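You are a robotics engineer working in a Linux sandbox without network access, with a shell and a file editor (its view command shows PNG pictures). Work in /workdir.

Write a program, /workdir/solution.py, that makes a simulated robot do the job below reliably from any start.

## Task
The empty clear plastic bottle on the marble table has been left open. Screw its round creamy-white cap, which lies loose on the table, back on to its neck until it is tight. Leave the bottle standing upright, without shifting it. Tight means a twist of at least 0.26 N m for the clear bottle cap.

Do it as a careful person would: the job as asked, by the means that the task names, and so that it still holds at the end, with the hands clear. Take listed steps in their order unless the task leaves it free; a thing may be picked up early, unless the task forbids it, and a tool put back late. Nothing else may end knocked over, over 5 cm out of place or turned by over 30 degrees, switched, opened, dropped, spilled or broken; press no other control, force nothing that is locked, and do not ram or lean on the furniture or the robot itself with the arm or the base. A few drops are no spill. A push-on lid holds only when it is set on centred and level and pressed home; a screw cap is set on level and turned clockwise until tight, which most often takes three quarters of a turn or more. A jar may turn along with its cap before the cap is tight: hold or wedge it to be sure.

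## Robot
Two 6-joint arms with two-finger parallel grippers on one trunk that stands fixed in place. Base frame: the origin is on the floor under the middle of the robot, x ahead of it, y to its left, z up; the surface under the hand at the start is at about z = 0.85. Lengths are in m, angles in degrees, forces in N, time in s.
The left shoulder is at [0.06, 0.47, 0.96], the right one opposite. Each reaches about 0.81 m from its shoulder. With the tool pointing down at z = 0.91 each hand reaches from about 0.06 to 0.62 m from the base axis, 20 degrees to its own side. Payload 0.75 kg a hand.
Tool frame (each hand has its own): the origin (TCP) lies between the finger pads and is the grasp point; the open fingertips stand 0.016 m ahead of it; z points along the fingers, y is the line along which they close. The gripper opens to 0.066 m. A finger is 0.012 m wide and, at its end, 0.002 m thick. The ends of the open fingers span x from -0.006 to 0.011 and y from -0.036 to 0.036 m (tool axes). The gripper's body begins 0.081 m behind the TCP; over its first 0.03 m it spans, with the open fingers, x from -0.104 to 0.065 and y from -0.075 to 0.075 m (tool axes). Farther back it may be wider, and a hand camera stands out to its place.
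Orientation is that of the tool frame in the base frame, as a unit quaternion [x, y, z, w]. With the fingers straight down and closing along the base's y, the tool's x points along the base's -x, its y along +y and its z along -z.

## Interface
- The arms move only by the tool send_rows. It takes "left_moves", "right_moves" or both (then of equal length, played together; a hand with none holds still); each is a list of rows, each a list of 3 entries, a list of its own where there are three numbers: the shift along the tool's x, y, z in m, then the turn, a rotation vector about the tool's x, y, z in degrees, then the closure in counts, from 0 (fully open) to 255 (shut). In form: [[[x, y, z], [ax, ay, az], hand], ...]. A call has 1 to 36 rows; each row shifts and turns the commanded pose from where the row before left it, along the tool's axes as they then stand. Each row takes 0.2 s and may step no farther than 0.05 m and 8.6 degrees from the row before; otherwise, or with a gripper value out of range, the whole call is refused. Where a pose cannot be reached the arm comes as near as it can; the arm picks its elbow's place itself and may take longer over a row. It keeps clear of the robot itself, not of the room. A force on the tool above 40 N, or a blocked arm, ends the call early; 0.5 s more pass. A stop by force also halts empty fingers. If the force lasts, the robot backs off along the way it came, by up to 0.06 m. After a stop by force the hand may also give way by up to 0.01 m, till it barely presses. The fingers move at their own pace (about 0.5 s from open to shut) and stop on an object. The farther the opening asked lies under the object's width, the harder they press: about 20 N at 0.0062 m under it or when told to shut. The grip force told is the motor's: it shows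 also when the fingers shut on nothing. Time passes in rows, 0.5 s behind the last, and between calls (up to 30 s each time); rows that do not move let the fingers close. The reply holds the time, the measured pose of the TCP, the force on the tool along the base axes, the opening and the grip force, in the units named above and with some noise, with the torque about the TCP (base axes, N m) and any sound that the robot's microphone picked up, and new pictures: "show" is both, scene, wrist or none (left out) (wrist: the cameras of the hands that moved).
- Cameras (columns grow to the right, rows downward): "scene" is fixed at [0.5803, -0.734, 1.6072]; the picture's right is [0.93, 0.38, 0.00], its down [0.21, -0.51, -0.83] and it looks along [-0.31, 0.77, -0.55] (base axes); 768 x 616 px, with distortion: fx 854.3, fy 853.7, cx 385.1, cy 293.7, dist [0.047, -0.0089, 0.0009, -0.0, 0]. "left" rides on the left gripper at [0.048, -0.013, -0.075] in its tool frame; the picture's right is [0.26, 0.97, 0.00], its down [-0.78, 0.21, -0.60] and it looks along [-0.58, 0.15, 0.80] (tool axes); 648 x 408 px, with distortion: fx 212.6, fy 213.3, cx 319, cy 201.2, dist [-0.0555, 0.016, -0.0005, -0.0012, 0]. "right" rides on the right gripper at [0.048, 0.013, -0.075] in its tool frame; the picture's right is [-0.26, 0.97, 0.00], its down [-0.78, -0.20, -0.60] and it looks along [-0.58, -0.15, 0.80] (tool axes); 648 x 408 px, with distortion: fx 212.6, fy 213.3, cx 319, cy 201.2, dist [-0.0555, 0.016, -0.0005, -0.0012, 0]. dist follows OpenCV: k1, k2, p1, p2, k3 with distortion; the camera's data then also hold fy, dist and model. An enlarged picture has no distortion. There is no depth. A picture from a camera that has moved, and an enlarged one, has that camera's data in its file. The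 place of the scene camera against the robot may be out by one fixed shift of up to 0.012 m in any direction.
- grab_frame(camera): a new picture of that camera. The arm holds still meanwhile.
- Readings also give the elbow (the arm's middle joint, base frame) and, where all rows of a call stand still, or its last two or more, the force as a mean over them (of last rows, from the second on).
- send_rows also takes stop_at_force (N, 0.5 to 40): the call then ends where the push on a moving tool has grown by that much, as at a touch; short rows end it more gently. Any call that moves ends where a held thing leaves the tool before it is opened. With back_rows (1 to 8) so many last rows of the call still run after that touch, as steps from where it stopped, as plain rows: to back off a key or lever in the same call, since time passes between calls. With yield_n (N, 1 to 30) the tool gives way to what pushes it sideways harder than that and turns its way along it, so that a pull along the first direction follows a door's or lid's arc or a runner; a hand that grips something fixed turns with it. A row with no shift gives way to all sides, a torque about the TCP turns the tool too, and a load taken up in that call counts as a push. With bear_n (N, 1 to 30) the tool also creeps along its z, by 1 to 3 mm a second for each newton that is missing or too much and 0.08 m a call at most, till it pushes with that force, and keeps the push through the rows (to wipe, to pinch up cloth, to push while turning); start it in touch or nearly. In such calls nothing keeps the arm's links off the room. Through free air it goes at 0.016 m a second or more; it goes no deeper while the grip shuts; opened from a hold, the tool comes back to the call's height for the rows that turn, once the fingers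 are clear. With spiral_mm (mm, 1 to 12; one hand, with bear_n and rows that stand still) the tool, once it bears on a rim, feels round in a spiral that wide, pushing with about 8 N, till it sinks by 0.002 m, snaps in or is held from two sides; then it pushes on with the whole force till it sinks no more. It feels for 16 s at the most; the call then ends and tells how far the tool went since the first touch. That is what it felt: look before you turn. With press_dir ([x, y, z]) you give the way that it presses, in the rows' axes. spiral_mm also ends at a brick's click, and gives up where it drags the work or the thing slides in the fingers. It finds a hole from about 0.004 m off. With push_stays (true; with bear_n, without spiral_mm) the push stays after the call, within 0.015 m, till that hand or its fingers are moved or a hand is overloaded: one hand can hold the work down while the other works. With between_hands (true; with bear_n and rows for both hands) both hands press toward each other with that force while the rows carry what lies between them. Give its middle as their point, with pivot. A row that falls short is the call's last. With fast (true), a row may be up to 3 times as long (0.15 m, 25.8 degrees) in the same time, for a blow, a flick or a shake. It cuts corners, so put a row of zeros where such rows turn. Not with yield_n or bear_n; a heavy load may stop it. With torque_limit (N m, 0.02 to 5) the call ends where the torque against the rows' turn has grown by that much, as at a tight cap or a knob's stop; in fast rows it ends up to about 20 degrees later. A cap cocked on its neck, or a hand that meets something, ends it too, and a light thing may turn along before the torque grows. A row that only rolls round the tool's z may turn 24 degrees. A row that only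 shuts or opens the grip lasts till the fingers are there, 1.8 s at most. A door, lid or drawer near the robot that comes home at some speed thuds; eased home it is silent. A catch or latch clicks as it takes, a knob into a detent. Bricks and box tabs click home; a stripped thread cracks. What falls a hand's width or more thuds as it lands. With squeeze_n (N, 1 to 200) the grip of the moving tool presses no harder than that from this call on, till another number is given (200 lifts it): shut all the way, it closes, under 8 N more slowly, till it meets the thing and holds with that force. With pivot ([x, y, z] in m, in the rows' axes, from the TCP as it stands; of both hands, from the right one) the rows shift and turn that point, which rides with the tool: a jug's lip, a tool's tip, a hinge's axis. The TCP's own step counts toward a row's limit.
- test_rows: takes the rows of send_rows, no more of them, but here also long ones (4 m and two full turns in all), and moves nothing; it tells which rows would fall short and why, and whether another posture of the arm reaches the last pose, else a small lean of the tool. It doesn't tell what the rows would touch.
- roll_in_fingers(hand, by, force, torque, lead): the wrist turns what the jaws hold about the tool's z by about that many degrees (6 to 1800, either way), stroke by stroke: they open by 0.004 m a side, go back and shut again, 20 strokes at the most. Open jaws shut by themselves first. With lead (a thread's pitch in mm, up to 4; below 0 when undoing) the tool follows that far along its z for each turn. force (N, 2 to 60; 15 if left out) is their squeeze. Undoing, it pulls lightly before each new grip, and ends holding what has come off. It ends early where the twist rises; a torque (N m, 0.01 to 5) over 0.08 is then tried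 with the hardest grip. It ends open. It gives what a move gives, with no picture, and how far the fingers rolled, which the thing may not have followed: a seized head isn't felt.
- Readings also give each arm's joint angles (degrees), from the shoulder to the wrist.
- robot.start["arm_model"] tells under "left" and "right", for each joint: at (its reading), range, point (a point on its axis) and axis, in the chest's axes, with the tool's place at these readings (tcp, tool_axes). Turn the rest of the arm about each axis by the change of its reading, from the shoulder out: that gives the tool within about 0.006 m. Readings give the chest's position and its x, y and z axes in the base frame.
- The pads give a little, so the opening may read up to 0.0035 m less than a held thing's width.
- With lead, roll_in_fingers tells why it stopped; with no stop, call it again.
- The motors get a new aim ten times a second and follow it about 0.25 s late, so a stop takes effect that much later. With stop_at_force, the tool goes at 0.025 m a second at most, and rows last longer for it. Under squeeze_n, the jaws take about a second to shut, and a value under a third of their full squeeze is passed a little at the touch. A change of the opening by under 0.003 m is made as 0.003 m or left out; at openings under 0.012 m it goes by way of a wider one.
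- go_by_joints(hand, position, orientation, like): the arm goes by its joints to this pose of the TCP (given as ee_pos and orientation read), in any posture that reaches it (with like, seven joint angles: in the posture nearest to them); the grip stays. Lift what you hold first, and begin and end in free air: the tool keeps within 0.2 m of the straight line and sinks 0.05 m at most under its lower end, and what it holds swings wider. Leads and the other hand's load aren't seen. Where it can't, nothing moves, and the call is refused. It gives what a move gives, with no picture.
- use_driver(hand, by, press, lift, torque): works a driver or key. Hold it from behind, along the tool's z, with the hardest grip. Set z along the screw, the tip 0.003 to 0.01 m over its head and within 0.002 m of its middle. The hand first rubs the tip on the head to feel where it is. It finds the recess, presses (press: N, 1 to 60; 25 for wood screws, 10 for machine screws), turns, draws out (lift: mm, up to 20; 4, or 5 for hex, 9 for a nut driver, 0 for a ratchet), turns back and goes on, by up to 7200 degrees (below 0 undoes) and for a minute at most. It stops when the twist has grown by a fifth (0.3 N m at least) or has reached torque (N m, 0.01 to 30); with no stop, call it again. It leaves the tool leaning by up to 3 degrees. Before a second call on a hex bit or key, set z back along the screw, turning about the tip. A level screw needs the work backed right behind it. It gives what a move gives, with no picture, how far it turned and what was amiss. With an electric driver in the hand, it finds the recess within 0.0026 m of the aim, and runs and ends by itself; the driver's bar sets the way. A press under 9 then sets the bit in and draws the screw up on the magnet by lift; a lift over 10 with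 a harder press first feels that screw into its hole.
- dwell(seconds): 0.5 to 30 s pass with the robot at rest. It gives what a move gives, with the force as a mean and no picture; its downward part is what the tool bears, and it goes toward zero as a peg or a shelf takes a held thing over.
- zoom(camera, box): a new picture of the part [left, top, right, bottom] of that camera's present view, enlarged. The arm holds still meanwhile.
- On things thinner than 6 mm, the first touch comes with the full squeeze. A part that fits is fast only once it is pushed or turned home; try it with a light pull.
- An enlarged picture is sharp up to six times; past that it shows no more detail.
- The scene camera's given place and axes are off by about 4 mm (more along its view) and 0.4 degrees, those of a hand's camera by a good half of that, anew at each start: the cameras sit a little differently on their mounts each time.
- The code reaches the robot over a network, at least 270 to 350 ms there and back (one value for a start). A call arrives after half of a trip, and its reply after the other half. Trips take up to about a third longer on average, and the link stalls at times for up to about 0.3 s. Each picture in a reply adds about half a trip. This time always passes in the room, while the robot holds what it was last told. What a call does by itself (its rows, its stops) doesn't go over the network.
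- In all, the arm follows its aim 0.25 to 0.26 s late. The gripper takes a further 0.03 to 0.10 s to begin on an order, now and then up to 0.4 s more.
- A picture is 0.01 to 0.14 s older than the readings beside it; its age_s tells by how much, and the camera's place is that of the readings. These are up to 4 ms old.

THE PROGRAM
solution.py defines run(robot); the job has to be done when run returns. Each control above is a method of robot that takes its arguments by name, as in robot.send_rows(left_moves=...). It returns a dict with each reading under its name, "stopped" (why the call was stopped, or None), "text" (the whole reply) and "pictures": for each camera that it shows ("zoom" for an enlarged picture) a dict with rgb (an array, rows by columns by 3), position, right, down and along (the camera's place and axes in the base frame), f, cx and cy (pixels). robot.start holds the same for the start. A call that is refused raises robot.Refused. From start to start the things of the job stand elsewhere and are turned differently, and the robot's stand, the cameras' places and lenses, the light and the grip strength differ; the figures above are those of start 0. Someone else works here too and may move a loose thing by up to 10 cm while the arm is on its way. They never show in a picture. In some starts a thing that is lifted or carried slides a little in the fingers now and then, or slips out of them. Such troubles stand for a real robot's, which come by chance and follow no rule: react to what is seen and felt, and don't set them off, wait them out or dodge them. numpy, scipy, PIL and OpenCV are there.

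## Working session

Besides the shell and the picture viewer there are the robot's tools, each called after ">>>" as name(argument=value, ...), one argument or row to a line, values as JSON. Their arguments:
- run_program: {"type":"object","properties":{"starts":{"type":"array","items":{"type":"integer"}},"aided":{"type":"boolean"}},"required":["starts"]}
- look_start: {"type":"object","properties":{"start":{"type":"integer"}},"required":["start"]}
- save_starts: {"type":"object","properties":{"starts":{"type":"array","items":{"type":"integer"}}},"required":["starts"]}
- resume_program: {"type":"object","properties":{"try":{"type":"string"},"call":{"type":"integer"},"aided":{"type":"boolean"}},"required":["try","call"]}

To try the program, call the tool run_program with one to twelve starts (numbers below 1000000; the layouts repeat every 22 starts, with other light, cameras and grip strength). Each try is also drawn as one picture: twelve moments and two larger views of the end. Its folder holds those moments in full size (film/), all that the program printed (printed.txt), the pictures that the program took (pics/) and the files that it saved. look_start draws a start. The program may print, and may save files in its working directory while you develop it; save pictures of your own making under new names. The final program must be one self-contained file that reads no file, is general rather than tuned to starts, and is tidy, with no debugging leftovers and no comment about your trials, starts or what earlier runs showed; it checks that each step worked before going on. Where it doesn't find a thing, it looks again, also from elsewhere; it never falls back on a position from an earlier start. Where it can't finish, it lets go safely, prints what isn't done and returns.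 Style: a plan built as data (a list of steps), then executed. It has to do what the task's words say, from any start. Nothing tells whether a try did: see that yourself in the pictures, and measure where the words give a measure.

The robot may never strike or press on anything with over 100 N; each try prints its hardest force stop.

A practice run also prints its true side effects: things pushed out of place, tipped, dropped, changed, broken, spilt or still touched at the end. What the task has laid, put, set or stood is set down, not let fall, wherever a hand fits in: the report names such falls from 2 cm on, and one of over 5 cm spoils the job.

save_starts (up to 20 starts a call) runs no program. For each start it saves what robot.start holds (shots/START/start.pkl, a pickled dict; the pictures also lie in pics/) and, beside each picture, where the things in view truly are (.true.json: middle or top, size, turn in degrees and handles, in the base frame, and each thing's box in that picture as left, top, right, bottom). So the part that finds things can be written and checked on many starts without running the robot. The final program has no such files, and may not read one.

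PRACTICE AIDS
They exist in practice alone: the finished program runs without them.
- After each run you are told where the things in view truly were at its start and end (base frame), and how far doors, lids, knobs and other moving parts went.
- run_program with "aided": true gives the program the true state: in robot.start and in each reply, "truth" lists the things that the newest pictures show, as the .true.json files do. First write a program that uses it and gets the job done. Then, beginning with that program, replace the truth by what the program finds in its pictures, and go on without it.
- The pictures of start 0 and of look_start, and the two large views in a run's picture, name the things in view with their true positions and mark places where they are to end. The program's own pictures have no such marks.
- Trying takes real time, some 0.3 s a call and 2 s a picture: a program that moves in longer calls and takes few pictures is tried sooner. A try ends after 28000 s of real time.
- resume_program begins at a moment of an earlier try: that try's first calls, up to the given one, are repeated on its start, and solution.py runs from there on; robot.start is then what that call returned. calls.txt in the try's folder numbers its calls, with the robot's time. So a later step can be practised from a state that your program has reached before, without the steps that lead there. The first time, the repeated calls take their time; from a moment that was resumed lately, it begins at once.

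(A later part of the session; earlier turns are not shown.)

```bash
cd /workdir; cat src/p5*
```

```text
# ---------------------------------------------------------------- the job

THREAD = 270      # the turn from seated to tight, roughly
TWIST = 0.36      # N m beyond free running; tight is 0.26
NOD = 4           # how far the holder is tipped down to press the bottle on to the table
SHOULDER = 0.053  # the bottle's width where it is held
STEEPEST = 41     # the lean up to which the hand follows a cap that tips in its fingers
AWKWARD = 60      # the planner's cost from which it may pay to move the cap first
SEARCH_CENTRES = [(0.36, 0.0), (0.56, 0.0), (0.3, 0.24), (0.3, -0.24), (0.52, 0.24), (0.52, -0.24)]
HOLDER_ENTRY, HOLDER_WAY = (0.19, 0.2), [(0.075, 0.105), (0.035, 0.1), (0.0, 0.1)]  # standoff and height


class Job:
    def __init__(self, robot):
        self.link = Link(robot)
        self.arms = [Arm(self.link, side) for side in ('left', 'right')]
        self.scene, self.table = Camera(self.link, 'scene'), TableMap()
        self.worker, self.holder = self.arms
        self.bottle = None          # where its foot is
        self.cap = None             # its pose when last seen out of the fingers
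        self.carried = None         # its pose in the tool frame, while it is carried
        self.rest = None            # the pose in which a carried cap can be set down
        self.moved = False          # whether the cap has been taken to a better place, or that was tried
        self.turned = 0.0           # how far it has been turned on the neck
        self.offset = np.zeros(3)   # the holder's true place less the one it reads
        self.hold = None            # where the holder reads the bottle's foot to be
        self.stroke = None          # lean, and first and last heading, of a stroke of the screwing
        self.neck_level = None      # the working hand's levelling over the neck

    def planner(self):
        return Planner(self.arms, self.bottle, self.table.clutter(self.cap))

    def nearer_arm(self, point):
        return min(self.arms, key=lambda arm: length(arm.shoulder - point))

    def work_with(self, arm):
        self.worker, self.holder = self.arms if arm is self.arms[0] else self.arms[::-1]
        self.offset = np.zeros(3)

    # Looking

    def confirm(self, camera, frame, thing, guess, doubt=None):
        """Fit a thing in an enlarged picture of where it is thought to be. Gives the fit or None."""
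        doubt = doubt or camera.doubt
        picture = camera.close_up(frame, guess.at(thing.middle), thing.size + 2 * doubt[0])
        fit = fit_near(picture, thing, guess, doubt, tries=6)
        DBG.fit(picture, thing, fit, camera.name)  #DBG
        return fit if fit.score > thing.sure and thing.plausible(picture, fit) else None

    def search(self, camera, thing, centre, reach=0.13):
        """Look for a thing on the table round a centre. Gives the fit or None."""
        frame = camera.frame()
        self.table.add(frame)
        if not frame.shows(centre + np.vstack([np.zeros(3), np.eye(3), -np.eye(3)]) * reach / 2).any():
            return None
        picture = camera.close_up(frame, centre + thing.middle * UP, reach + thing.size)
        fits = [refine(picture, thing, pose, camera.doubt, 1.0)
                for pose in likely_poses(picture, thing, centre, reach, most=10)]
        DBG('search', thing.name, camera.name, centre, [(round(f.score, 2), round(tilt_of(f.axis))) for f in sorted(fits, key=lambda f: -f.score)][:6])  #DBG
        tried = []
        for fit in best_first(fits):
            if fit.score < 0.6 * thing.sure or len(tried) == 4:
                break
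            if all(length(fit.foot - other.foot) > 0.004 or fit.axis @ other.axis < 0.9 for other in tried):
                tried.append(fit)
                if found := self.confirm(camera, frame, thing, fit):
                    return found
        return None

    def find(self, thing, last):
        """How a thing rests on the table: by the fixed camera, or else by a hand's camera from above."""
        centres = [np.array([x, y, TABLE]) for x, y in SEARCH_CENTRES]
        if last is not None:
            centres = [np.r_[last[:2], TABLE], *sorted(centres, key=lambda c: length(c - last))]
        for centre in centres:
            if fit := self.search(self.scene, thing, centre):
                place, ray = fit.settled().ground(), fit.foot - self.scene.frame().eye
                place = place + ray * (TABLE - place[2]) / ray[2]
                unmoved = last is not None and length(place - last) < 0.03  # a hand's close look was more exact
                return resting(last if unmoved else place, fit.settled().axis)
        for centre in centres:
            arm = self.nearer_arm(centre)
            self.travel(arm, *arm.pointing_at(centre + 0.27 * UP - 0.13 * direction(arm.heading(centre))))
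            fit = self.search(arm.camera, thing, centre)
            self.park(arm)
            if fit:
                return resting(np.r_[fit.settled().ground()[:2], TABLE], fit.settled().axis)
        raise Failed(f'the {thing.name} is nowhere to be seen')

    def level_by(self, bottle):
        """Level the working hand by a fit of the upright bottle, and note where that is."""
        tcp, correction = self.worker.pose()[0], upright(bottle.axis)
        self.worker.level = correction @ self.worker.level
        self.bottle = tcp + correction @ (bottle.foot - tcp)

    def view_bottle(self, doubt, hidden=None):
        """Look at the bottle from above, past the carried cap if that is `hidden`."""
        camera, guess = self.worker.camera, Fit(self.bottle, UP)
        picture = camera.close_up(camera.frame(), guess.at(BOTTLE.middle), BOTTLE.size + 2 * doubt[0])
        if hidden is not None:
            picture.hide(hidden.points(CAP_BODY))
        guesses = [guess, *likely_poses(picture, NEAR_BOTTLE, self.bottle, reach=0.045, most=1)]
        fit = best_first(fit_near(picture, NEAR_BOTTLE, guess, doubt, tries=5) for guess in guesses)[0]
        DBG.fit(picture, BOTTLE, fit, 'view')  #DBG
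        if fit.score < NEAR_BOTTLE.sure or length((fit.at(MOUTH) - self.bottle) * FLAT) > 0.016:
            raise Failed('the bottle is not where it was', resume='clear the view')
        self.level_by(fit)

    def view_holder(self, doubt):
        """See how far the holder truly stands from where it reads, against the bottle; this also levels it."""
        arm, (position, axes), bottle = self.worker, self.holder.pose(), self.bottle
        guess, opening = position + self.offset, self.holder.read('width')
        fingers = guess + np.vstack([finger_points(opening, side, (0, 10, 20, 35)) for side in (1, -1)]) @ axes.T
        pictures, feet = [], []
        for pose in self.planner().views(arm, fingers, guess + OPEN_HAND @ axes.T):
            self.travel(arm, *pose)
            self.view_bottle((0.003, 0.003, 1.0))
            picture = arm.camera.close_up(arm.camera.frame(), guess, 0.05 + doubt)
            picture.eye, picture.contrast = picture.eye + bottle - self.bottle, 0.4
            pictures.append(picture)
            feet.append(self.bottle)
            if len(pictures) > 1:
                seen, seen_axes, scores = fit_fingers(pictures, guess, axes, opening, doubt)
                DBG.fingers(pictures, seen, seen_axes, opening, scores, position, axes)  #DBG
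                if np.sort(scores)[-2] > (0.4 if len(pictures) < 4 else 0.25):
                    self.bottle = np.mean(feet, 0)
                    self.holder.level = seen_axes @ axes.T @ self.holder.level
                    self.offset = seen + self.bottle - bottle - position
                    self.hold = self.bottle - self.offset
                    return
        raise Failed('the holding hand is not to be seen beside the bottle')

    def sight_cap(self):
        """See from the working hand where the cap lies. Gives how far that is from where it was thought to be."""
        arm, before = self.worker, self.cap
        self.travel(arm, *arm.pointing_at(before.ground() + 0.03 * UP, 0.17))
        fit = self.search(arm.camera, CAP, before.ground(), reach=0.045)
        if not fit or fit.settled().axis @ before.axis < 0.9:
            raise Failed('the cap is not where it was', resume='clear the view')
        self.cap = fit.settled()
        return self.cap.ground() - before.ground()

    def view_cap(self, doubt):
        """Look at the cap on the table from close by, and note where it is."""
        camera = self.worker.camera
        fit = self.confirm(camera, camera.frame(), NEAR_CAP, self.cap, doubt)
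        if not fit:
            raise Failed('the cap is not where it was')
        self.cap = fit.settled()

    def view_seated_cap(self):
        """See the cap level on the neck, and note where it is."""
        camera = self.worker.camera
        for doubt in (0.005, 0.01):
            fit = self.confirm(camera, camera.frame(), NEAR_CAP, self.cap, (doubt, doubt, 2.0))
            if fit and tilt_of(fit.axis) < 8:
                before, self.cap = self.cap, fit.settled()
                if self.turned:  # the holder keeps the bottle between its fingers, but along them it may slide
                    ahead = self.holder.pose()[1][:, 2] * FLAT
                    self.hold = self.hold + ahead * (ahead @ (self.cap.foot - before.foot))
                return
        raise Failed('the cap is not to be seen level on the upright bottle')

    def note_carried(self, cap, rest):
        position, axes = self.worker.pose()
        self.carried, self.rest = Fit(axes.T @ (cap.foot - position), axes.T @ cap.axis), rest

    def view_carried(self):
        """See how the cap lies in the fingers. Gives its pose in the base frame."""
        arm = self.worker
        self.check_grip()
        position, axes = arm.pose()
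        guess, frame = Fit(position + axes @ self.carried.foot, axes @ self.carried.axis), arm.camera.frame()
        fit = (self.confirm(arm.camera, frame, NEAR_CAP, guess, (0.002, 0.002, 3.0))
               or self.confirm(arm.camera, frame, NEAR_CAP, guess, (0.005, 0.005, 8.0)) or guess)
        self.note_carried(fit, self.rest)
        DBG('carried', self.carried.at(0.008), np.degrees(np.arcsin(self.carried.axis[:2])))  #DBG
        return fit

    def view_neck(self):
        """See the neck under the carried cap. Gives the way from the middle of the mouth to that of the cap's rim."""
        cap, camera, guess = self.view_carried(), self.worker.camera, Fit(self.bottle, UP)
        picture = camera.close_up(camera.frame(), guess.at(NECK.middle), NECK.size)
        picture.hide(cap.points(CAP_BODY))
        fit = fit_near(picture, NECK, guess, (0.003, 0.001, 0.5), tries=8)
        DBG.fit(picture, NECK, fit, 'neck')  #DBG
        if fit.score < NECK.sure:
            raise Failed('the neck is not to be seen under the cap')
        self.bottle = fit.at(CAP_SEAT) - CAP_SEAT * UP
        miss = cap.at(CAP_MIDDLE) - self.bottle - (MOUTH + CAP_MIDDLE) * UP
        DBG.truth(f'miss {(miss * 1000).round(1)} piv {np.degrees(np.arcsin(self.carried.axis[0])):.0f} ')  #DBG
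        return miss

    def has_cap(self):
        return self.worker.closure == 255 and abs(self.worker.read('width') - CAP_WIDTH) < 0.003

    def check_grip(self):
        if not self.has_cap():
            raise Failed('the cap is not in the fingers', resume='clear the view')

    # Moving about

    def rise(self, arm, height=0.2):
        position, axes = arm.pose()
        if position[2] < TABLE + height - 0.01:
            arm.slide(*arm.nearest(np.r_[position[:2], TABLE + height], axes))

    def travel(self, arm, position, axes):
        """Swing a hand to a pose: by a higher way with the cap, or near the bottle or the other arm."""
        other, = (a for a in self.arms if a is not arm)
        things = [other.body(other.joints()) + self.offset * (other is self.holder)]
        obstacles = cKDTree(np.vstack(things + ([] if self.bottle is None else [self.bottle + BOTTLE_SKIN])))
        for height in (0.18, 0.23, 0.27) if self.carried and arm is self.worker else (0, 0.16, 0.19, 0.23, 0.27):
            start, end = (arm.nearest(np.r_[p[:2], max(p[2], TABLE + height)], a) if height else (p, a)
                          for p, a in (arm.pose(), (position, axes)))
            way = np.linspace(arm.posture(*start) if height else arm.joints(), arm.posture(*end), 16)
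            gaps = [gap(obstacles, arm.body(joints)) for joints in way]
            if min(gaps) > min(0.026, 0.8 * gaps[0], 0.8 * gaps[-1]):
                break
        DBG('travel', arm.side, height, np.round([gaps[0], min(gaps), gaps[-1]], 3))  #DBG
        if height:
            self.rise(arm, height)
        arm.swing(*end)
        if end[0][2] > position[2]:
            arm.slide(position, axes)

    def park(self, arm):
        """Take a hand that is in free air up and out to its own side."""
        self.rise(arm)
        self.travel(arm, *arm.pointing_at(np.array([0.24, 0.6 * arm.shoulder[1], TABLE + 0.27])))

    def over(self, position, axes):
        """The pose from which the working hand comes down to one on the table."""
        return self.worker.nearest(position + 0.15 * UP - 0.05 * axes[:, 2] * FLAT, axes)

    def holder_way(self):
        """The holder's way in. It starts by the motors' readings, so that the arm always comes in one posture."""
        position, axes = hold_pose(self.holder, self.bottle, *HOLDER_ENTRY)
        return [(position, self.holder.level @ axes)] + [hold_pose(self.holder, self.hold, *stage) for stage in HOLDER_WAY]

    def has_bottle(self):
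        """Whether the holder presses on the shoulder, and so low on it that the cap cannot come down on the fingers."""
        return self.link.pressing and CAP_WIDTH + 0.003 < self.holder.read('width') < OPEN - 0.004

    def grip_bottle(self):
        """Shut the holder, which is astride the bottle, and press down: else its fingers creep up the slope."""
        holder, lower = self.holder, 0.0
        for _ in range(3):
            self.open_holder()
            holder.go(*hold_pose(holder, self.hold - lower * UP), step=0.005, across=0.0015, along=0.003, angle=1.2)
            DBG.truth('before grip')  #DBG
            holder.grip(SHUT, squeeze=5)
            DBG.truth(f'light grip {holder.read("width")}')  #DBG
            self.link.pressing = True
            holder.nod(NOD)
            width = holder.grip(SHUT, squeeze=20)
            DBG.truth(f'pressed {holder.read("width")} {holder.pose()[0]} {holder.read("contact_force")}')  #DBG
            if self.has_bottle():
                return
            lower += np.clip(0.75 * (SHOULDER - width), -0.003, 0.005)
        raise Failed('the fingers did not get the bottle by its shoulder')

    def open_holder(self):
        """Open and stop pressing, both at once."""
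        if self.link.pressing:
            self.holder.closure, self.link.pressing = 0, False
            self.holder.nod(-NOD)
            DBG.truth(f'holder open {self.holder.pose()[0]} {self.holder.read("width")}')  #DBG
< truncated lines 269-364 >
...NCH - distance * ahead, taking, step=0.012, across=0.002, angle=2.0)
            DBG.truth('before take')  #DBG
            if abs(taker.grip(SHUT) - CAP_WIDTH) > 0.003:
                raise Failed('the other hand did not get the cap')
            self.work_with(taker)
            self.note_carried(cap, rest)
        finally:
            self.holder.grip(OPEN)
            position, axes = self.holder.pose()
            self.holder.slide(position - 0.09 * axes[:, 2], axes)
            DBG.truth('passed')  #DBG
        self.park(giver)

    def move_cap(self, move):
        """Bring the cap to a better place or lie."""
        self.work_with(move.arm)
        start = self.cap.ground()
        if min(length(place - self.bottle) for place in (start, move.result.ground())) < 0.14:
            self.survey_bottle()
        error = self.sight_cap()
        if move.kind == 'drag':
            return self.drag_cap(move.grasp, move.result.ground() - start)
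        self.take_cap(move.grasp)
        result = Fit(move.result.foot + error, move.result.axis)
        rest = pinch_pose(result, move.setting.heading, move.setting.lean)
        if move.kind == 'pass':
            self.pass_cap(rest)
        self.cap, self.rest = result, rest
        self.put_cap_down()

    def carry_lean(self):
        return np.degrees(np.arctan2(-self.carried.axis[0], -self.carried.axis[2]))

    def carry_pose(self, foot):
        """The pose that holds the carried cap level at a place."""
        for more in range(0, 40, 2):
            axes = hand_axes(self.worker.heading(self.bottle), self.carry_lean() + more)
            position = foot + CAP_MIDDLE * UP - axes @ self.carried.at(CAP_MIDDLE)
            if self.worker.reaches(position, axes):
                break
        return position, axes

    def hover_cap(self):
        """Centre the carried cap just over the mouth, by sight. Gives the pose for that."""
        arm = self.worker
        position, axes = self.carry_pose(self.bottle + (MOUTH + 0.004) * UP)
        for _ in range(4):
            arm.go(position, axes, step=0.01)
            miss = self.view_neck()
            position = arm.pose()[0] - miss + 0.004 * UP
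            if length(miss[:2]) < 0.0012:
                break
        return position, axes

    def lower_cap(self, position, axes):
        """Lower the hovering cap, and centre it anew if it strays on to the rim: pressed there, it would tip."""
        arm = self.worker
        arm.slide(position - 0.009 * UP, axes, step=0.002)
        DBG('down')  #DBG
        miss = self.view_neck()
        for _ in range(2):
            if miss[2] > -0.003 and length(miss[:2]) > 0.0015:
                DBG('recentre')  #DBG
                arm.settle(arm.pose()[0] - miss * FLAT, arm.pose()[1], along=0.003, angle=1.5)
                miss = self.view_neck()
        return miss

    def cap_stays_on(self):
        """Pull lightly: a seated cap holds fast, and is pressed back; any other comes off."""
        arm, (position, axes) = self.worker, self.worker.pose()
        with suppress(Failed):
            arm.slide(*arm.nearest(position + 0.016 * UP, axes), step=0.005)
        stays = arm.pose()[0][2] - position[2] < 0.008
        DBG.truth(f'pulled {(arm.pose()[0][2] - position[2]) * 1000:.1f} {arm.read("contact_force")}')  #DBG
        if stays:
            arm.press(seconds=2.4)
        return stays

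    def seat_cap(self):
        """Lower the cap over the mouth and press it on; where it stays on the rim, feel for the way on."""
        self.view_bottle((0.004, 0.004, 1.5), hidden=self.view_carried())
        for _ in range(5):
            if self.carry_lean() > STEEPEST:
                raise Failed('the cap has tipped in the fingers')
            if not self.has_bottle():
                self.grip_bottle()
            miss = self.lower_cap(*self.hover_cap())
            if miss[2] < -0.003:
                self.worker.press(seconds=2.4)
            elif length(miss[:2]) < 0.0025:
                DBG('spiral')  #DBG
                self.worker.press(seconds=2, spiral_mm=3)
            sunk = self.view_neck()[2] < (CAP_SEAT - MOUTH) / 2
            if (sunk and tilt_of(self.worker.pose()[1] @ self.carried.axis) < 7) or self.cap_stays_on():
                return
        raise Failed('the cap does not go over the neck')

    def take_seated_cap(self, heading, lean):
        """Come down round the cap on the neck and shut the fingers."""
        arm = self.worker
        arm.slide(*screw_pose(self.cap.foot + 0.016 * UP, heading, lean))
        self.view_seated_cap()
        arm.go(*screw_pose(self.cap.foot, heading, lean), step=0.008, across=0.001, along=0.0015, angle=1.0)
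        DBG.truth('before regrip')  #DBG
        arm.grip(SHUT)
        if not self.has_cap():
            raise Failed('the fingers did not get the cap on the neck')

    def turn_seated_cap(self, free):
        """Make one stroke; `free` gathers the torques of free running. Gives whether it met the full twist."""
        arm, (lean, first, last) = self.worker, self.stroke
        self.take_seated_cap(first, lean)
        left, twists, tight = first - last, [0.0], False
        while left > 3 and not tight and self.link.pressing and self.has_cap():
            if free and (self.turned > THREAD - 45 or abs(twists[-1]) > 0.12):
                angle, torque = arm.twist(4, screw_point(lean))
            else:
                angle, torque = arm.twist(min(left, 24), screw_point(lean), torque_limit=0.25)
                free.append(torque)
            left, self.turned = left - max(angle, 2), self.turned + angle
            twists.append(torque - np.clip(np.median(free), 0, 0.2))
            tight = np.mean(twists[-2:]) > TWIST or twists[-1] > TWIST + 0.12
            DBG.truth(f'turned {self.turned:.0f} torque {torque:.2f} twist {twists[-1]:.2f} holder {self.holder.read("wrist_torque")[2]} w{self.holder.read("width")}')  #DBG
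        self.leave_seated_cap()
        return tight

    def leave_seated_cap(self):
        arm = self.worker
        arm.grip(AJAR)
        position, axes = arm.pose()
        arm.slide(*arm.nearest(position + 0.016 * UP, axes))

    # The steps

    def clear_view(self):
        self.put_cap_down()
        self.rise(self.worker)
        self.release_bottle()
        for arm in (self.worker, self.holder):
            self.park(arm)

    def find_things(self):
        self.bottle = self.find(BOTTLE, self.bottle).foot
        self.cap = self.find(CAP, self.cap and self.cap.ground())

    def choose_hands(self):
        """Give the cap to the hand that has it easier; if it lies badly for both, move it first."""
        for _ in range(5):
            planner = self.planner()
            cost, arm = planner.worker(self.cap)
            DBG('hands', cost, arm and arm.side, self.cap.ground(), self.cap.axis)  #DBG
            if arm and (self.moved or cost < AWKWARD):
                return self.work_with(arm)
            move = planner.move(self.cap) if any(planner.strokes.values()) else None
            if arm and (move is None or move.cost > cost):
                return self.work_with(arm)
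            if move is None:
                break
            self.moved = True
            DBG('move', move.cost, move.kind, move.arm.side, move.grasp, move.setting, move.result.ground(), move.result.axis)  #DBG
            self.move_cap(move)
            self.clear_view()
            self.find_things()
        self.work_with(self.nearer_arm(self.bottle))
        self.survey_bottle()  # the next try goes by this more exact place
        raise Failed('as the things stand, the hands cannot both hold the bottle and bring the cap')

    def survey_bottle(self):
        arm = self.worker
        self.travel(arm, *arm.pointing_at(self.bottle, 0.21))
        fit = self.search(arm.camera, NEAR_BOTTLE, self.bottle, reach=0.045)
        if not fit:
            raise Failed('the bottle is not where it was')
        self.level_by(fit)
        self.travel(arm, *arm.pointing_at(self.bottle, 0.17))
        self.view_bottle((0.003, 0.003, 1.0))

    def measure_neck(self):
        """Find the neck against the hand's roll axis: views from two sides cancel the camera's own error."""
        arm, rows, places, levels = self.worker, [], [], []
        for roll in roll_range(arm):
            self.travel(arm, *arm.pointing_at(self.bottle + 0.04 * UP, 0.11, roll))
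            self.view_bottle((0.003, 0.002, 1.0))
            rows.append(np.c_[np.eye(3), -arm.pose()[1][:, :2]])
            places.append(self.bottle)
            levels.append(arm.level)
        solution = np.linalg.lstsq(np.vstack(rows), np.concatenate(places), rcond=None)[0]
        self.bottle = solution[:3]
        arm.camera.shift[:2] += solution[3:]
        DBG('neck', solution, turn_vector(levels[0]), turn_vector(levels[1]))  #DBG
        arm.level = self.neck_level = Rotation.from_matrix(np.array(levels)).mean().as_matrix()

    def line_up_holder(self):
        """Bring the holder up to the bottle by sight, note its way there, and take it out of the way again."""
        holder, self.hold = self.holder, self.bottle
        holder.level = np.eye(3)
        self.travel(holder, *self.holder_way()[0])
        holder.slide(*self.holder_way()[1])
        self.view_holder(0.01)
        holder.go(*self.holder_way()[2], step=0.012, across=0.002, along=0.004, angle=1.5)
        self.view_holder(0.003)
        for pose in self.holder_way()[1::-1]:
            holder.slide(*pose)
        self.park(holder)

    def pick_cap(self):
        self.put_cap_down()
        self.rise(self.worker, 0.15)
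        self.sight_cap()
        planner = self.planner()
        grasp, self.stroke = planner.fetch(self.worker, self.cap), planner.strokes[self.worker]
        DBG('grasp', grasp and np.round([grasp.cost, grasp.heading, grasp.lean], 1), round(self.worker.heading(self.cap.foot)))  #DBG
        if not grasp:
            raise Failed(f'the {self.worker.side} hand cannot get at the cap', resume='clear the view')
        self.take_cap(grasp)

    def carry_cap(self):
        self.travel(self.worker, *self.carry_pose(lookout(self.worker, self.bottle, self.carry_lean())))
        DBG.truth('over')  #DBG
        self.view_bottle((0.004, 0.004, 1.5), hidden=self.view_carried())

    def hold_bottle(self):
        holder, (far, near, close, astride) = self.holder, self.holder_way()
        self.travel(holder, *far)
        holder.slide(*near)
        holder.go(*close, step=0.012, across=0.002, along=0.004, angle=1.5)
        self.view_bottle((0.004, 0.004, 1.5), hidden=self.view_carried())
        holder.go(*astride, step=0.01, across=0.002, along=0.003, angle=1.5)
        self.grip_bottle()

    def set_cap_on(self):
        """Whatever goes wrong on the way, the cap may be on the neck by then: held fast, or slipped on to it."""
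        try:
            self.seat_cap()
        except Failed:
            if self.has_cap() and not self.cap_stays_on():
                raise
        self.cap, self.carried, self.turned = Fit(self.bottle + CAP_SEAT * UP, UP), None, 0.0
        DBG.truth('released')  #DBG
        if not self.has_cap():
            self.leave_seated_cap()
            self.view_seated_cap()

    def screw_cap(self):
        """Turn stroke by stroke. A thread may bind under one grip, so the next one has to find it tight as well."""
        arm, (lean, first, _), free, was_tight = self.worker, self.stroke, [], False
        self.leave_seated_cap()
        arm.level = self.neck_level
        DBG('stroke', *self.stroke)  #DBG
        self.travel(arm, *arm.nearest(*screw_pose(self.cap.foot + 0.035 * UP, first, lean)))
        self.view_seated_cap()
        for _ in range(12):
            if not self.has_bottle():
                self.grip_bottle()
            before = self.turned
            tight = self.turn_seated_cap(free)
            if tight and was_tight and self.turned - before < 20:
                if self.turned < THREAD - 50:
                    raise Failed('the cap jams before it is home')
                return
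            was_tight = tight
        raise Failed('the cap does not get tight')

    def let_go(self):
        arm = self.worker
        arm.grip(OPEN)
        position, axes = arm.pose()
        arm.slide(*arm.nearest(position - 0.04 * axes[:, 2], axes))
        DBG.truth('worker up')  #DBG
        self.release_bottle()
        DBG.truth('holder out')  #DBG

    def withdraw(self):
        self.clear_view()
        DBG.truth('end')  #DBG

    def stand_down(self):
        """Let go of everything and take the hands away, as far as that can be done."""
        for action in (self.put_cap_down, lambda: self.rise(self.worker), self.release_bottle, self.clear_view):
            with suppress(Failed):
                action()


# ---------------------------------------------------------------- the plan

@dataclass(frozen=True)
class Step:
    name: str
    action: Callable
    resume: str  # the step to go on from if this one fails


PLAN = [
    Step('clear the view', Job.clear_view, resume='clear the view'),
    Step('find the bottle and the cap', Job.find_things, resume='clear the view'),
    Step('choose the hands', Job.choose_hands, resume='clear the view'),
    Step('look the bottle over', Job.survey_bottle, resume='clear the view'),
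    Step('measure the neck', Job.measure_neck, resume='clear the view'),
    Step('line up the holding hand', Job.line_up_holder, resume='clear the view'),
    Step('pick up the cap', Job.pick_cap, resume='pick up the cap'),
    Step('carry the cap to the bottle', Job.carry_cap, resume='clear the view'),
    Step('hold the bottle', Job.hold_bottle, resume='clear the view'),
    Step('set the cap on the neck', Job.set_cap_on, resume='clear the view'),
    Step('screw the cap tight', Job.screw_cap, resume='screw the cap tight'),
    Step('let go', Job.let_go, resume='let go'),
    Step('check the result', Job.view_seated_cap, resume='check the result'),
    Step('withdraw the hands', Job.withdraw, resume='withdraw the hands'),
]

FAILURES_PER_STEP, FAILURES_IN_ALL = 5, 14


def run(robot):
    job, names = Job(robot), [step.name for step in PLAN]
    index, failures = 0, Counter()
    while index < len(PLAN):
        step = PLAN[index]
        DBG('==', step.name, job.link.readings['time_s'])  #DBG
        try:
            step.action(job)
            DBG.keep(job, f'k{index}')  #DBG
            index += 1
        except Failed as failure:
            print(f'Could not {step.name}: {failure}.')
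            DBG('FAILED', failure); DBG.truth('')  #DBG
            failures[step.name] += 1
            if failures[step.name] == FAILURES_PER_STEP or sum(failures.values()) == FAILURES_IN_ALL:
                job.stand_down()
                print(f'Not done: {", ".join(names[index:])}.')
                return
            index = names.index(failure.resume or step.resume)
    print('The cap is tight on the upright bottle.')
```

```bash
cd /workdir; sed -n 265,368p src/p5.py
```

```text
        if self.link.pressing:
            self.holder.closure, self.link.pressing = 0, False
            self.holder.nod(-NOD)
            DBG.truth(f'holder open {self.holder.pose()[0]} {self.holder.read("width")}')  #DBG
        elif self.holder.closure:
            self.holder.grip(OPEN)
            DBG.truth(f'holder open {self.holder.pose()[0]} {self.holder.read("width")}')  #DBG

    def release_bottle(self):
        """If the holder is at the bottle: open it and back it out along its fingers."""
        holder = self.holder
        position, axes = holder.pose()
        if tilt_of(-axes[:, 2]) > 75 and position[2] < TABLE + 0.14:
            self.open_holder()
            position, axes = position + 0.01 * UP, holder.pose()[1]
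            holder.go(position, axes, across=0.004, along=0.006, angle=3.0)
            DBG.truth(f'holder up {holder.pose()[0]} {holder.read("contact_force")}')  #DBG
            holder.slide(position - 0.07 * axes[:, 2] + 0.01 * UP, axes, step=0.012)
            holder.slide(position - 0.14 * axes[:, 2] + 0.07 * UP, axes)

    # Handling the cap

    def take_cap(self, grasp):
        """Come down on the cap by sight, pinch it and lift it."""
        arm = self.worker
        position, axes = pinch_pose(self.cap, grasp.heading, grasp.lean)
        self.travel(arm, *self.over(position, axes))
        for distance, doubt in ((0.04, (0.005, 0.005, 2.5)), (0.018, (0.002, 0.002, 2.0))):
            arm.slide(*arm.nearest(position - distance * (axes[:, 2] - 0.3 * UP), axes))
            self.view_cap(doubt)
            position, axes = pinch_pose(self.cap, grasp.heading, grasp.lean)
        arm.go(position, axes, step=0.008, across=0.0015, along=0.003, angle=1.5)
        arm.press(seconds=1.6)
        DBG.truth('before pick')  #DBG
        arm.grip(SHUT)
        DBG.truth(f'picked {arm.read("width")} {arm.read("grip_force")}')  #DBG
        self.check_grip()
        position, axes = arm.pose()
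        self.note_carried(self.cap, rest=(position, axes))
        arm.slide(*arm.nearest(position + 0.03 * UP, axes))
        DBG.truth('lifted')  #DBG
        self.view_carried()

    def put_cap_down(self):
        """Empty the working hand: a cap that it carries is set down on the table."""
        arm = self.worker
        if self.carried and self.has_cap():
            position, axes = self.rest
            self.rise(arm, 0.18)
            self.release_bottle()
            self.park(self.holder)
            self.travel(arm, *self.over(position, axes))
            arm.slide(*arm.nearest(position + 0.025 * UP, axes))
            arm.go(position + 0.012 * UP, axes, step=0.008, across=0.004, along=0.004, angle=2.0)
            arm.press(seconds=3)
            DBG.truth('set down')  #DBG
            arm.grip(OPEN)
            DBG.truth('opened')  #DBG
            arm.slide(*arm.nearest(arm.pose()[0] + 0.04 * UP, axes), step=0.01)
            DBG.truth('off')  #DBG
        elif arm.closure:
            arm.grip(OPEN)
        self.carried = None

    def drag_cap(self, grasp, way):
        """Set the shut fingers on the cap and draw it along."""
        arm = self.worker
        arm.grip(SHUT, squeeze=10)
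        position, axes = drag_pose(self.cap, self.bottle, grasp)
        self.travel(arm, *self.over(position, axes))
        arm.slide(*arm.nearest(position - 0.04 * axes[:, 2], axes))
        self.view_cap((0.005, 0.005, 2.5))
        position, axes = drag_pose(self.cap, self.bottle, grasp)
        arm.go(position + 0.006 * UP, axes, step=0.008, across=0.003, along=0.003, angle=2.0)
        arm.press(seconds=2.4)
        DBG.truth('on top')  #DBG
        arm.slide(arm.pose()[0] + way, axes, step=0.005, **arm.lightly_down())
        DBG.truth('drawn')  #DBG
        arm.slide(*arm.nearest(arm.pose()[0] + 0.03 * UP, axes), step=0.01)

    def pass_cap(self, rest):
        """Pass an upended cap to the other hand, which so gets it from the top and can set it down at `rest`."""
        giver, taker, side = self.worker, self.holder, np.sign(self.worker.shoulder[1])
        lean = 90 + np.degrees(np.arctan2(self.carried.axis[0], self.carried.axis[2])) / 2
        giving, taking = hand_axes(-90 * side, lean), hand_axes(90 * side, lean, roll=90 * side)
        position, ahead = MEETING - giving @ self.carried.at(CAP_MIDDLE), taking[:, 2]
        self.park(giver)
        self.travel(giver, position + 0.08 * ahead * FLAT, giving)
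        self.travel(taker, MEETING - 0.09 * ahead, taking)
        giver.slide(position, giving)
        try:
            offered, camera = self.view_carried(), taker.camera
            picture = camera.close_up(camera.frame(), offered.foot, TILE / 2 + CAP.size)
            cap = best_first(refine(picture, CAP, pose, camera.doubt, 1.0) for pose in matches(picture, CAP, offered))[0]
            for distance in (0.045, 0.02, 0.003):
                guess = Fit(cap.at(CAP_HEIGHT) - CAP_HEIGHT * offered.axis, offered.axis)
                cap = self.confirm(camera, camera.frame(), NEAR_CAP, guess, (0.003, 0.004, 3.0))
                if not cap:
                    raise Failed('the cap is not to be seen in the other hand')
                taker.go(cap.at(CAP_MIDDLE) - taking @ PINCH - distance * ahead, taking, step=0.012, across=0.002, angle=2.0)
            DBG.truth('before take')  #DBG
            if abs(taker.grip(SHUT) - CAP_WIDTH) > 0.003:
                raise Failed('the other hand did not get the cap')
            self.work_with(taker)
```

```bash
cd /workdir; cat src/p3.py; cat src/hook.py; cat src/x1.py src/x5.py
```

```text
# ---------------------------------------------------------------- the robot

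class Link:
    """The robot, with its newest readings."""

    def __init__(self, robot):
        self.robot, self.readings = robot, dict(robot.start)
        self.pressing = False  # whether a hand at rest still presses; a stop of either hand ends that

    def call(self, control, **arguments):
        try:
            reply = getattr(self.robot, control)(**arguments)
        except self.robot.Refused as refusal:
            raise Failed(f'the robot refused: {refusal}') from refusal
        self.readings.update(reply)
        self.pressing = self.pressing and not reply.get('stopped')
        return reply


class Camera:
    """The fixed camera."""
    doubt = (0.003, 0.002, 0.2)

    def __init__(self, link, name):
        self.link, self.name = link, name

    def place(self, eye, axes):
        return eye, axes

    def take(self, control, **arguments):
        data, = self.link.call(control, camera=self.name, **arguments)['pictures'].values()
        axes = Rotation.from_matrix(np.array([data['right'], data['down'], data['along']])).as_matrix()
        return Picture(data, *self.place(np.array(data['position'], float), axes))

    def frame(self):
        return self.take('grab_frame')

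    def close_up(self, frame, point, radius):
        """An enlarged picture of the ball round a point; `frame` is this camera's whole view."""
        size = np.array(frame.grey.shape[::-1])
        rim = frame.pixel(point + radius * np.vstack([frame.axes[:2], -frame.axes[:2]]))
        half = size * np.clip((np.ptp(rim, axis=0) / size).max(), 1 / 6, 0.98) / 2
        middle = np.clip((rim.min(0) + rim.max(0)) / 2, half, size - half)
        return self.take('zoom', box=[int(v) for v in (*(middle - half), *(middle + half))])


class HandCamera(Camera):
    """A hand's camera; `shift` is where it truly sits against its given place, in the tool frame."""
    doubt = (0.004, 0.006, 2.5)

    def __init__(self, arm):
        super().__init__(arm.link, arm.side)
        self.arm, self.shift = arm, np.zeros(3)

    def place(self, eye, axes):
        tcp, tool = self.arm.pose()
        return tcp + self.arm.level @ (eye - tcp) + tool @ self.shift, axes @ self.arm.level.T

    @cached_property
    def window(self):
        """A picture in the tool frame whose mask leaves out its border and the open fingers."""
        frame, (tcp, tool) = self.frame(), self.arm.pose()
        window = Picture(frame.data, tool.T @ (frame.eye - tcp), frame.axes @ tool)
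        cv2.rectangle(window.mask, (0, 0), window.mask.shape[::-1], 0, 30)
        for side in (1, -1):
            window.hide(finger_points(OPEN, side, (0, 55, 70)))
        return window

    def would_see(self, points, position, axes):
        """Which of some points would be in view with the open hand at a pose."""
        pixels = self.window.pixel((points - position) @ axes)
        return cv2.remap(self.window.mask, pixels[None], None, cv2.INTER_NEAREST)[0]


class Arm:
    """One arm. Orientations are true ones: `level` turns what the motors read into them."""
    JOINTS = [0, 1, 3, 4, 5, 6]
    SLACK = np.array([0.05, 0.8, 0.4, 0.1, 0.15, 0.1])  # half the play that friction leaves a joint
    SAG = np.array([0, -0.4, 0, 0, -0.1, 0])            # its aim less its angle, in the middle of the play
    NIMBLE = [0, 3, 4, 5]                               # the joints with little play
    WRIST, REACH = 0.2, 0.59                            # TCP to wrist, and wrist to shoulder at most

    def __init__(self, link, side):
        self.link, self.side = link, side
        model, chest = link.readings['arm_model'][side], np.array(link.readings['chest position'])
        self.home_joints = np.array(model['at'])[self.JOINTS]
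        self.joint_axes = unit(np.array(model['axis'])[self.JOINTS])
        self.joint_points = np.array(model['point'])[self.JOINTS] + chest
        self.limits = np.array(model['range'])[self.JOINTS]
        self.home = np.array(model['tcp']) + chest, Rotation.from_matrix(np.array(model['tool_axes']).T).as_matrix()
        self.shoulder = self.joint_points[1]
        self.level = np.eye(3)
        self.camera = HandCamera(self)
        self.closure = 0
        self.aim = self.joints()  # the joint angles from which the next rows are reckoned

    def read(self, name):
        return np.array(self.link.readings[f'{self.side}_{name}'])

    def pose(self):
        return self.read('ee_pos'), self.level @ Rotation.from_quat(self.read('orientation')).as_matrix()

    def heading(self, point):
        return bearing(point - self.shoulder)

    # Kinematics

    def forward(self, joints):
        """Position, orientation and Jacobian (per radian) of the tool, and where the joints are."""
        rotation, shift, axes, points = np.eye(3), np.zeros(3), [], []
        for axis, point, step in zip(self.joint_axes, self.joint_points,
                                     turn(self.joint_axes * (joints - self.home_joints)[:, None])):
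            axes.append(rotation @ axis)
            points.append(rotation @ point + shift)
            shift = shift + rotation @ (point - step @ point)
            rotation = rotation @ step
        position = rotation @ self.home[0] + shift
        jacobian = np.vstack([np.cross(axes, position - np.array(points)).T, np.transpose(axes)])
        return position, self.level @ rotation @ self.home[1], jacobian, points

    def inverse(self, position, axes, joints):
        """The joint angles near the given ones for a pose, or None."""
        weight = np.array([1, 1, 1, 0.2, 0.2, 0.2])
        for _ in range(60):
            at, facing_now, jacobian, _ = self.forward(joints)
            error = weight * np.r_[position - at, np.radians(self.level.T @ turn_vector(axes @ facing_now.T))]
            if length(error) < 2e-5:
                return joints
            jacobian = weight[:, None] * jacobian
            step = np.degrees(np.linalg.solve(jacobian.T @ jacobian + 1e-5 * np.eye(6), jacobian.T @ error))
            joints = joints + step / max(1, np.abs(step).max() / 15)
        return None

    def joints(self):
        read = self.read('joint angles')[self.JOINTS]
        exact = self.inverse(*self.pose(), read)
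        return read if exact is None else exact

    def reaches(self, position, axes):
        return length(position - self.WRIST * (self.level.T @ axes)[:, 2] - self.shoulder) < self.REACH

    def posture_for(self, position, axes, margin=10):
        """Joint angles for a pose, with the elbow up and a margin to their ends, or None."""
        swivel = self.home_joints[0] + self.joint_axes[0, 2] * (self.heading(position) - self.heading(self.home[0]))
        for pitch in (80, -45):
            joints = self.inverse(position, axes, np.array([swivel, 15, 85, 0, pitch, 0.0]))
            if joints is None or abs(wrap(joints[3])) > 80:
                continue
            joints = wrap(joints)
            if joints[4] < 0 and abs(joints[3]) > 25:  # a forearm rolled right over keeps the wrist bent the usual way
                joints = wrap(joints * [1, 1, 1, 1, -1, 1] + [0, 0, 0, 180, 0, 180])
            if np.minimum(joints - self.limits[:, 0], self.limits[:, 1] - joints).min() > margin:
                return joints
        return None

    def posture(self, position, axes):
        joints = self.posture_for(position, axes, margin=0)
        if joints is None:
            raise Failed(f'the {self.side} hand cannot reach {np.round(position, 2)}')
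        return joints

    def pointing_at(self, point, distance=0.0, roll=0.0):
        """The steepest pose within reach in which the hand points at a point from a distance."""
        for lean in range(0, 80, 2):
            axes = hand_axes(self.heading(point), lean, roll)
            if self.reaches(point - distance * axes[:, 2], axes):
                break
        return point - distance * axes[:, 2], axes

    def nearest(self, position, axes):
        """The pose, drawn towards the shoulder as far as the reach asks, or the wrist of a hand that points back."""
        inward = unit((self.shoulder - position) * FLAT)
        for distance in np.arange(0, 0.3, 0.005):
            drawn = position + distance * inward
            if self.reaches(drawn, axes) and (axes[:, 2] @ inward < 0.1 or self.posture_for(drawn, axes, 4) is not None):
                break
        return drawn, axes

    def body(self, joints):
        """Points that fill the hand and the forearm in a posture."""
        position, axes, _, points = self.forward(joints)
        forearm = np.linspace(position - self.WRIST * axes[:, 2], points[2], 12)
        rods = [forearm + offset for offset in 0.035 * np.vstack([np.eye(3), -np.eye(3)])]
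        return np.vstack([position + OPEN_HAND @ axes.T, *rods])

    # Motion

    def send(self, aims, **options):
        """Run the joints through a list of aims. Gives the last reply."""
        poses = [self.forward(aim)[:2] for aim in [self.aim, *aims]]
        rows = [[(old.T @ (to - at)).tolist(), turn_vector(old.T @ new).tolist(), self.closure]
                for (at, old), (to, new) in zip(poses, poses[1:])]
        before = self.joints()
        for first in range(0, len(rows), 36):
            reply = self.link.call('send_rows', **{f'{self.side}_moves': rows[first:first + 36]}, **options)
            if reply['stopped'] or 'out of reach' in reply['text']:
                self.aim = self.joints()
                return reply
        now = self.joints()
        play = np.where(np.abs(now - before) > 0.2, np.sign(now - before) * self.SLACK,
                        np.clip(aims[-1] - now - self.SAG, -1.5 * self.SLACK, 1.5 * self.SLACK))
        self.aim = now + self.SAG + (0 if 'bear_n' in options else play)
        return reply

    def drive(self, aims, step, **options):
        """Move along aims, in rows no longer than step."""
        path = [self.aim]
        for aim in aims:
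            start, count = path[-1], 1
            while True:
                piece = np.linspace(start, aim, count + 1)
                poses = [self.forward(joints) for joints in piece]
                if all(length(a[0] - b[0]) < step and length(turn_vector(a[1].T @ b[1])) < 8.4
                       for a, b in zip(poses, poses[1:])):
                    break
                count += 1 + count // 4
            path.extend(piece[1:])
        stopped = self.send(path[1:] + path[-1:], **options)['stopped']
        (position, axes), (to, new) = self.pose(), self.forward(path[-1])[:2]
        if stopped or length(to - position) > 0.04 or length(turn_vector(axes.T @ new)) > 10:
            raise Failed(f'the {self.side} hand was stopped on its way')

    def aim_for(self, joints):
        return joints + self.SAG + self.SLACK * np.clip((joints - self.joints()) / 0.1, -1, 1)

    def swing(self, position, axes, step=0.04):
        """Go to a pose by the joints."""
        joints = self.posture(position, axes)
        if joints[4] * self.aim[4] > 0:
            return self.drive([self.aim_for(joints)], step)
        # The wrist bends through straight on the way, which rows of poses cannot describe.
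        reply = self.link.call('go_by_joints', hand=self.side, position=position.tolist(), like=np.insert(joints, 2, 0).tolist(),
                               orientation=Rotation.from_matrix(self.level.T @ axes).as_quat().tolist())
        DBG('by joints', joints, self.joints(), reply['time_s'])  #DBG
        if reply['stopped']:
            self.aim = self.joints()
            raise Failed(f'the {self.side} hand was stopped on its way')
        self.aim = joints

    def slide(self, position, axes, step=0.025, **options):
        """Go to a pose in a straight line."""
        start, old = self.pose()
        first = joints = self.joints()
        rotation = turn_vector(old.T @ axes)
        count = int(max(length(position - start) / 0.02, length(rotation) / 8)) + 1
        path = []
        for share in np.arange(1, count + 1) / count:
            joints = self.inverse(start + share * (position - start), old @ turn(share * rotation), joints)
            if joints is None:
                raise Failed(f'the {self.side} hand cannot reach {np.round(position, 2)}')
            path.append(joints)
        self.drive([b + self.SAG + self.SLACK * np.clip((b - a) / 0.1, -1, 1)
                    for a, b in zip([first, *path], path)], step, **options)

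    def settle(self, position, axes, across=0.0008, along=0.002, angle=0.7):
        """Work off what friction has left of a move, with the nimble joints alone where they will do."""
        for _ in range(8):
            at, now = self.pose()
            weight = np.zeros((6, 6))
            weight[:3, :3] = now.T / np.array([across, across, along])[:, None]
            weight[3:, 3:] = np.eye(3) / np.radians(angle)
            error = weight @ np.r_[position - at, np.radians(self.level.T @ turn_vector(axes @ now.T))]
            DBG('settle', self.side, (now.T @ (position - at) * 1000).round(1), turn_vector(now.T @ axes).round(1))  #DBG
            if length(error[:3]) < 1 and length(error[3:]) < 1.2:
                return
            joints = self.joints()
            jacobian = weight @ self.forward(joints)[2]
            step = np.zeros(6)
            step[self.NIMBLE] = np.linalg.lstsq(jacobian[:, self.NIMBLE], error, rcond=None)[0]
            if length(jacobian @ step - error) > 0.9:
                step = np.linalg.solve(jacobian.T @ jacobian + 10 * np.eye(6), jacobian.T @ error)
            step, lag = np.degrees(step), self.aim - joints
            lead = np.where(step > 0, np.maximum(lag, self.SAG + self.SLACK), np.minimum(lag, self.SAG - self.SLACK))
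            self.drive([joints + np.where(np.abs(step) > 0.03, step + lead, self.SAG)], 0.02)

    def go(self, position, axes, step=0.025, **tolerances):
        self.slide(position, axes, step)
        self.settle(position, axes, **tolerances)

    def lightly_down(self):
        """The options of a move that bears down lightly."""
        return dict(bear_n=4, press_dir=(self.pose()[1].T @ -UP).tolist())

    def press(self, seconds, **options):
        self.send([self.aim] * round(seconds / 0.2), **self.lightly_down(), **options)

    def turn_about(self, pivot, rotation, **options):
        """Turn about a point of the tool, by a rotation vector in its axes."""
        count, still = int(np.ceil(length(rotation) / 8)), [0, 0, 0]
        rows = [[still, (rotation / count).tolist(), self.closure]] * count + [[still, still, self.closure]] * 2
        self.link.call('send_rows', **{f'{self.side}_moves': rows}, pivot=pivot.tolist(), **options)
        self.aim = self.joints() + self.SAG

    def twist(self, angle, pivot, **options):
        """Turn clockwise about the vertical through a point of the tool, bearing down. Gives angle and torque."""
        before = self.pose()[1]
        down = before.T @ -UP
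        self.turn_about(pivot, angle * down, **self.lightly_down(), **options)
        axes = self.pose()[1]
        return -turn_vector(axes @ before.T)[2], -(self.level @ self.read('wrist_torque')) @ axes[:, 2] / down[2]

    def nod(self, angle):
        """Tip a level hand down about a point behind the wrist: all joints then press together, like a spring."""
        self.turn_about(np.array([0, 0, -2 * self.WRIST]), np.array([0, angle, 0]))

    def grip(self, opening, squeeze=40):
        """Open or shut the fingers where the hand is. Gives the opening they came to."""
        self.closure = int(round(255 * (1 - opening / OPEN)))
        self.send([self.joints() + self.SAG], squeeze_n=squeeze)
        return float(self.read('width'))


import pickle as _pk, time as _time
np.set_printoptions(precision=4, suppress=True, linewidth=220)
class _Dbg:
    def __init__(s): s.f=open('log.txt','w'); s.log=[]; s.T={}; s.link=None; s.fits=[]; s.base=0
    def __call__(s,*a): print(f'[{s.base+len(s.log)-1}]',*a,file=s.f,flush=True)
    def rec(s,name,kw,r):
        for o in r.get('truth',[]) or []:
            if 'clear' in o['name']: s.T[o['name']]=o
        keep={k:v for k,v in r.items() if k not in('truth',)}
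        s.log.append(dict(name=name,kw=kw,reply=keep,truth=dict(s.T),state={k:v for k,v in s.link.readings.items() if k not in('text','truth','arm_model','pictures')}))
        ex=[l for l in r['text'].split('\n') if not l.startswith(('left_','right_','chest','time')) and 'joints allow' not in l and 'f, cx' not in l and l!='taken' and 'stopped in' not in l and 'stops so far' not in l]
        if ex or r['stopped']: s('  #',name,r['stopped'],ex)
    def tr(s):
        return ' '.join(f"{k[-3:]}{o['centre']} y{o['yaw']} t{o['tilt']}" for k,o in sorted(s.T.items()))
    def truth(s,msg): s('T',msg,s.tr())
    def fit(s,p,thing,fit,tag):
        o=s.T.get('clear bottle' if thing.name=='bottle' else 'clear bottle cap'); e=''
        if o: e=((fit.at(0.056 if thing.name=='bottle' else 0.008)-o['centre'])*1000).round(1)
        s('fit',thing.name,tag,round(fit.score,2),fit.foot,np.degrees(fit.axis[:2]).round(1),e)
        F=facing(fit.foot,fit.axis,p.eye); s.fits.append((len(s.log)-1,f'{thing.name} {fit.score:.2f}',p.pixel(fit.foot+thing.edges(F@(p.eye-fit.foot))[:,:3]@F),dict(eye=p.eye,axes=p.axes,foot=fit.foot,axis=fit.axis)))
    def fingers(s,ps,a,A,w,sc,p,R):
        s('fingers',round(float(np.sort(sc)[-2]),2),sc.round(2),(R.T@(a-p)*1000).round(1),turn_vector(R.T@A).round(1))
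        for q in ps:
            i=[k for k,e in enumerate(s.log) if any(d is q.data for d in (e['reply'].get('pictures') or {}).values())][0]
            s.fits.append((i,f'fingers {sc[ps.index(q)]:.2f}',q.pixel(a+finger_edges(A.T@(q.eye-a),w)[:,:3]@A.T),dict(eye=q.eye,axes=q.axes,p=a,R=A,w=w)))
    def save(s):
        for e in s.log:
            for d in (e['reply'].get('pictures') or {}).values():
                if 'rgb' in d: d['jpg']=cv2.imencode('.jpg',d.pop('rgb'),[cv2.IMWRITE_JPEG_QUALITY,97])[1]
        _pk.dump(s.log,open('log.pkl','wb')); _pk.dump(s.fits,open('fits.pkl','wb'))
    def keep(s,job,name):
        d=dict(job={k:v for k,v in job.__dict__.items() if k not in('link','arms','scene','worker','holder','table')},bare=job.table.bare,worker=job.worker.side,T=s.T,call=s.base+len(s.log)-1,readings={k:v for k,v in job.link.readings.items() if k!='pictures'},
               arms=[({k:v for k,v in a.__dict__.items() if k not in('link','camera')},a.camera.shift) for a in job.arms])
        d['job']={k:(('Fit',v.foot,v.axis) if isinstance(v,Fit) else v) for k,v in d['job'].items()}
        _pk.dump(d,open(name+'.pkl','wb')); s('KEEP',name)
    def restore(s,robot,path=None):
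        if path is None:
            import glob
            def miss(p):
                r=_pk.load(open(p,'rb'))['readings']; return sum(np.abs(np.array(r[k])-robot.start[k]).sum() for k in('left_joint angles','right_joint angles','time_s'))
            path=min([p for p in glob.glob('/workdir/runs/*/k*.pkl') if p.split('/')[3]>'032'],key=miss); print(path,miss(path))
        d=_pk.load(open(path,'rb')); job=Job(robot); s.base=d['call']; s.T={**d['T'],**s.T}; job.link.readings={**d['readings'],**job.link.readings}
        job.__dict__.update({k:(Fit(*v[1:]) if isinstance(v,tuple) and v and isinstance(v[0],str) else v) for k,v in d['job'].items()})
        for a,(x,sh) in zip(job.arms,d['arms']): a.__dict__.update(x); a.camera.shift=sh
        job.table.bare=d['bare']
        job.worker,job.holder=job.arms if d['worker']=='left' else job.arms[::-1]
        return job
DBG=_Dbg()
_init,_call=Link.__init__,Link.call
def _i(s,robot): _init(s,robot); DBG.link=s; DBG.rec('start',{},{**robot.start,'pictures':{}})
def _c(s,control,**kw): r=_call(s,control,**kw); DBG.rec(control,kw,r); return r
Link.__init__,Link.call=_i,_c
_run=run
def run(robot):
    try: _run(robot)
    finally: DBG.save()
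_run=run
TARGETS={(0.412,-0.172):(0.415,-0.226),(0.354,-0.072):(0.425,-0.102),(0.372,0.06):(0.4497,0.0899),(0.402,-0.127):(0.4528,-0.0762),
         (0.425,-0.131):(0.4376,-0.071),(0.357,0.051):(0.42,0.0825),(0.395,0.004):(0.419,-0.056),(0.365,0.073):(0.4286,0.1302),(0.354,-0.112):(0.424,-0.107)}
def run(robot):
    job=Job(robot)
    try:
        b0=[o for o in robot.start['truth'] if o['name']=='clear bottle'][0]['centre'][:2]
        to=np.r_[TARGETS[min(TARGETS,key=lambda k:length(np.array(k)-b0))],TABLE]
        for k in range(4):
            try:
                job.clear_view(); job.find_things(); job.work_with(job.nearer_arm((to+job.bottle)/2)); job.survey_bottle(); job.measure_neck(); break
            except Failed as e: DBG('prelude',e)
        arm=job.worker; b=job.bottle.copy(); to=to+b-np.r_[DBG.T['clear bottle']['centre'][:2],TABLE]
        far=max((b,to),key=lambda p:length(p-arm.shoulder)); A=arm.pointing_at(far+.13*UP)[1]
        p=b+0.10*UP; arm.slide(p+.03*UP,A); arm.go(p,A,step=.01,across=.002); arm.grip(SHUT,15)
        arm.slide(p+.025*UP,A); p=to+0.10*UP; arm.slide(p+.025*UP,A,step=.015); arm.go(p+.004*UP,A,step=.005,across=.002); arm.press(2); arm.grip(OPEN); arm.slide(*arm.nearest(p+.05*UP,A))
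        job.clear_view(); DBG.truth('prepared')
        robot.start={**job.link.readings}
        _run(robot)
    finally: DBG.save()
```

```bash
cd /workdir; sed -i 's/stays = arm.pose()\[0\]\[2\] - position\[2\] < 0.008/stays = arm.pose()[0][2] - position[2] < 0.0065/' src/p5.py; grep -n 'stays =' src/p5.py; dev/mk x1
```

```text
436:        stays = arm.pose()[0][2] - position[2] < 0.0065
1708 solution.py
```

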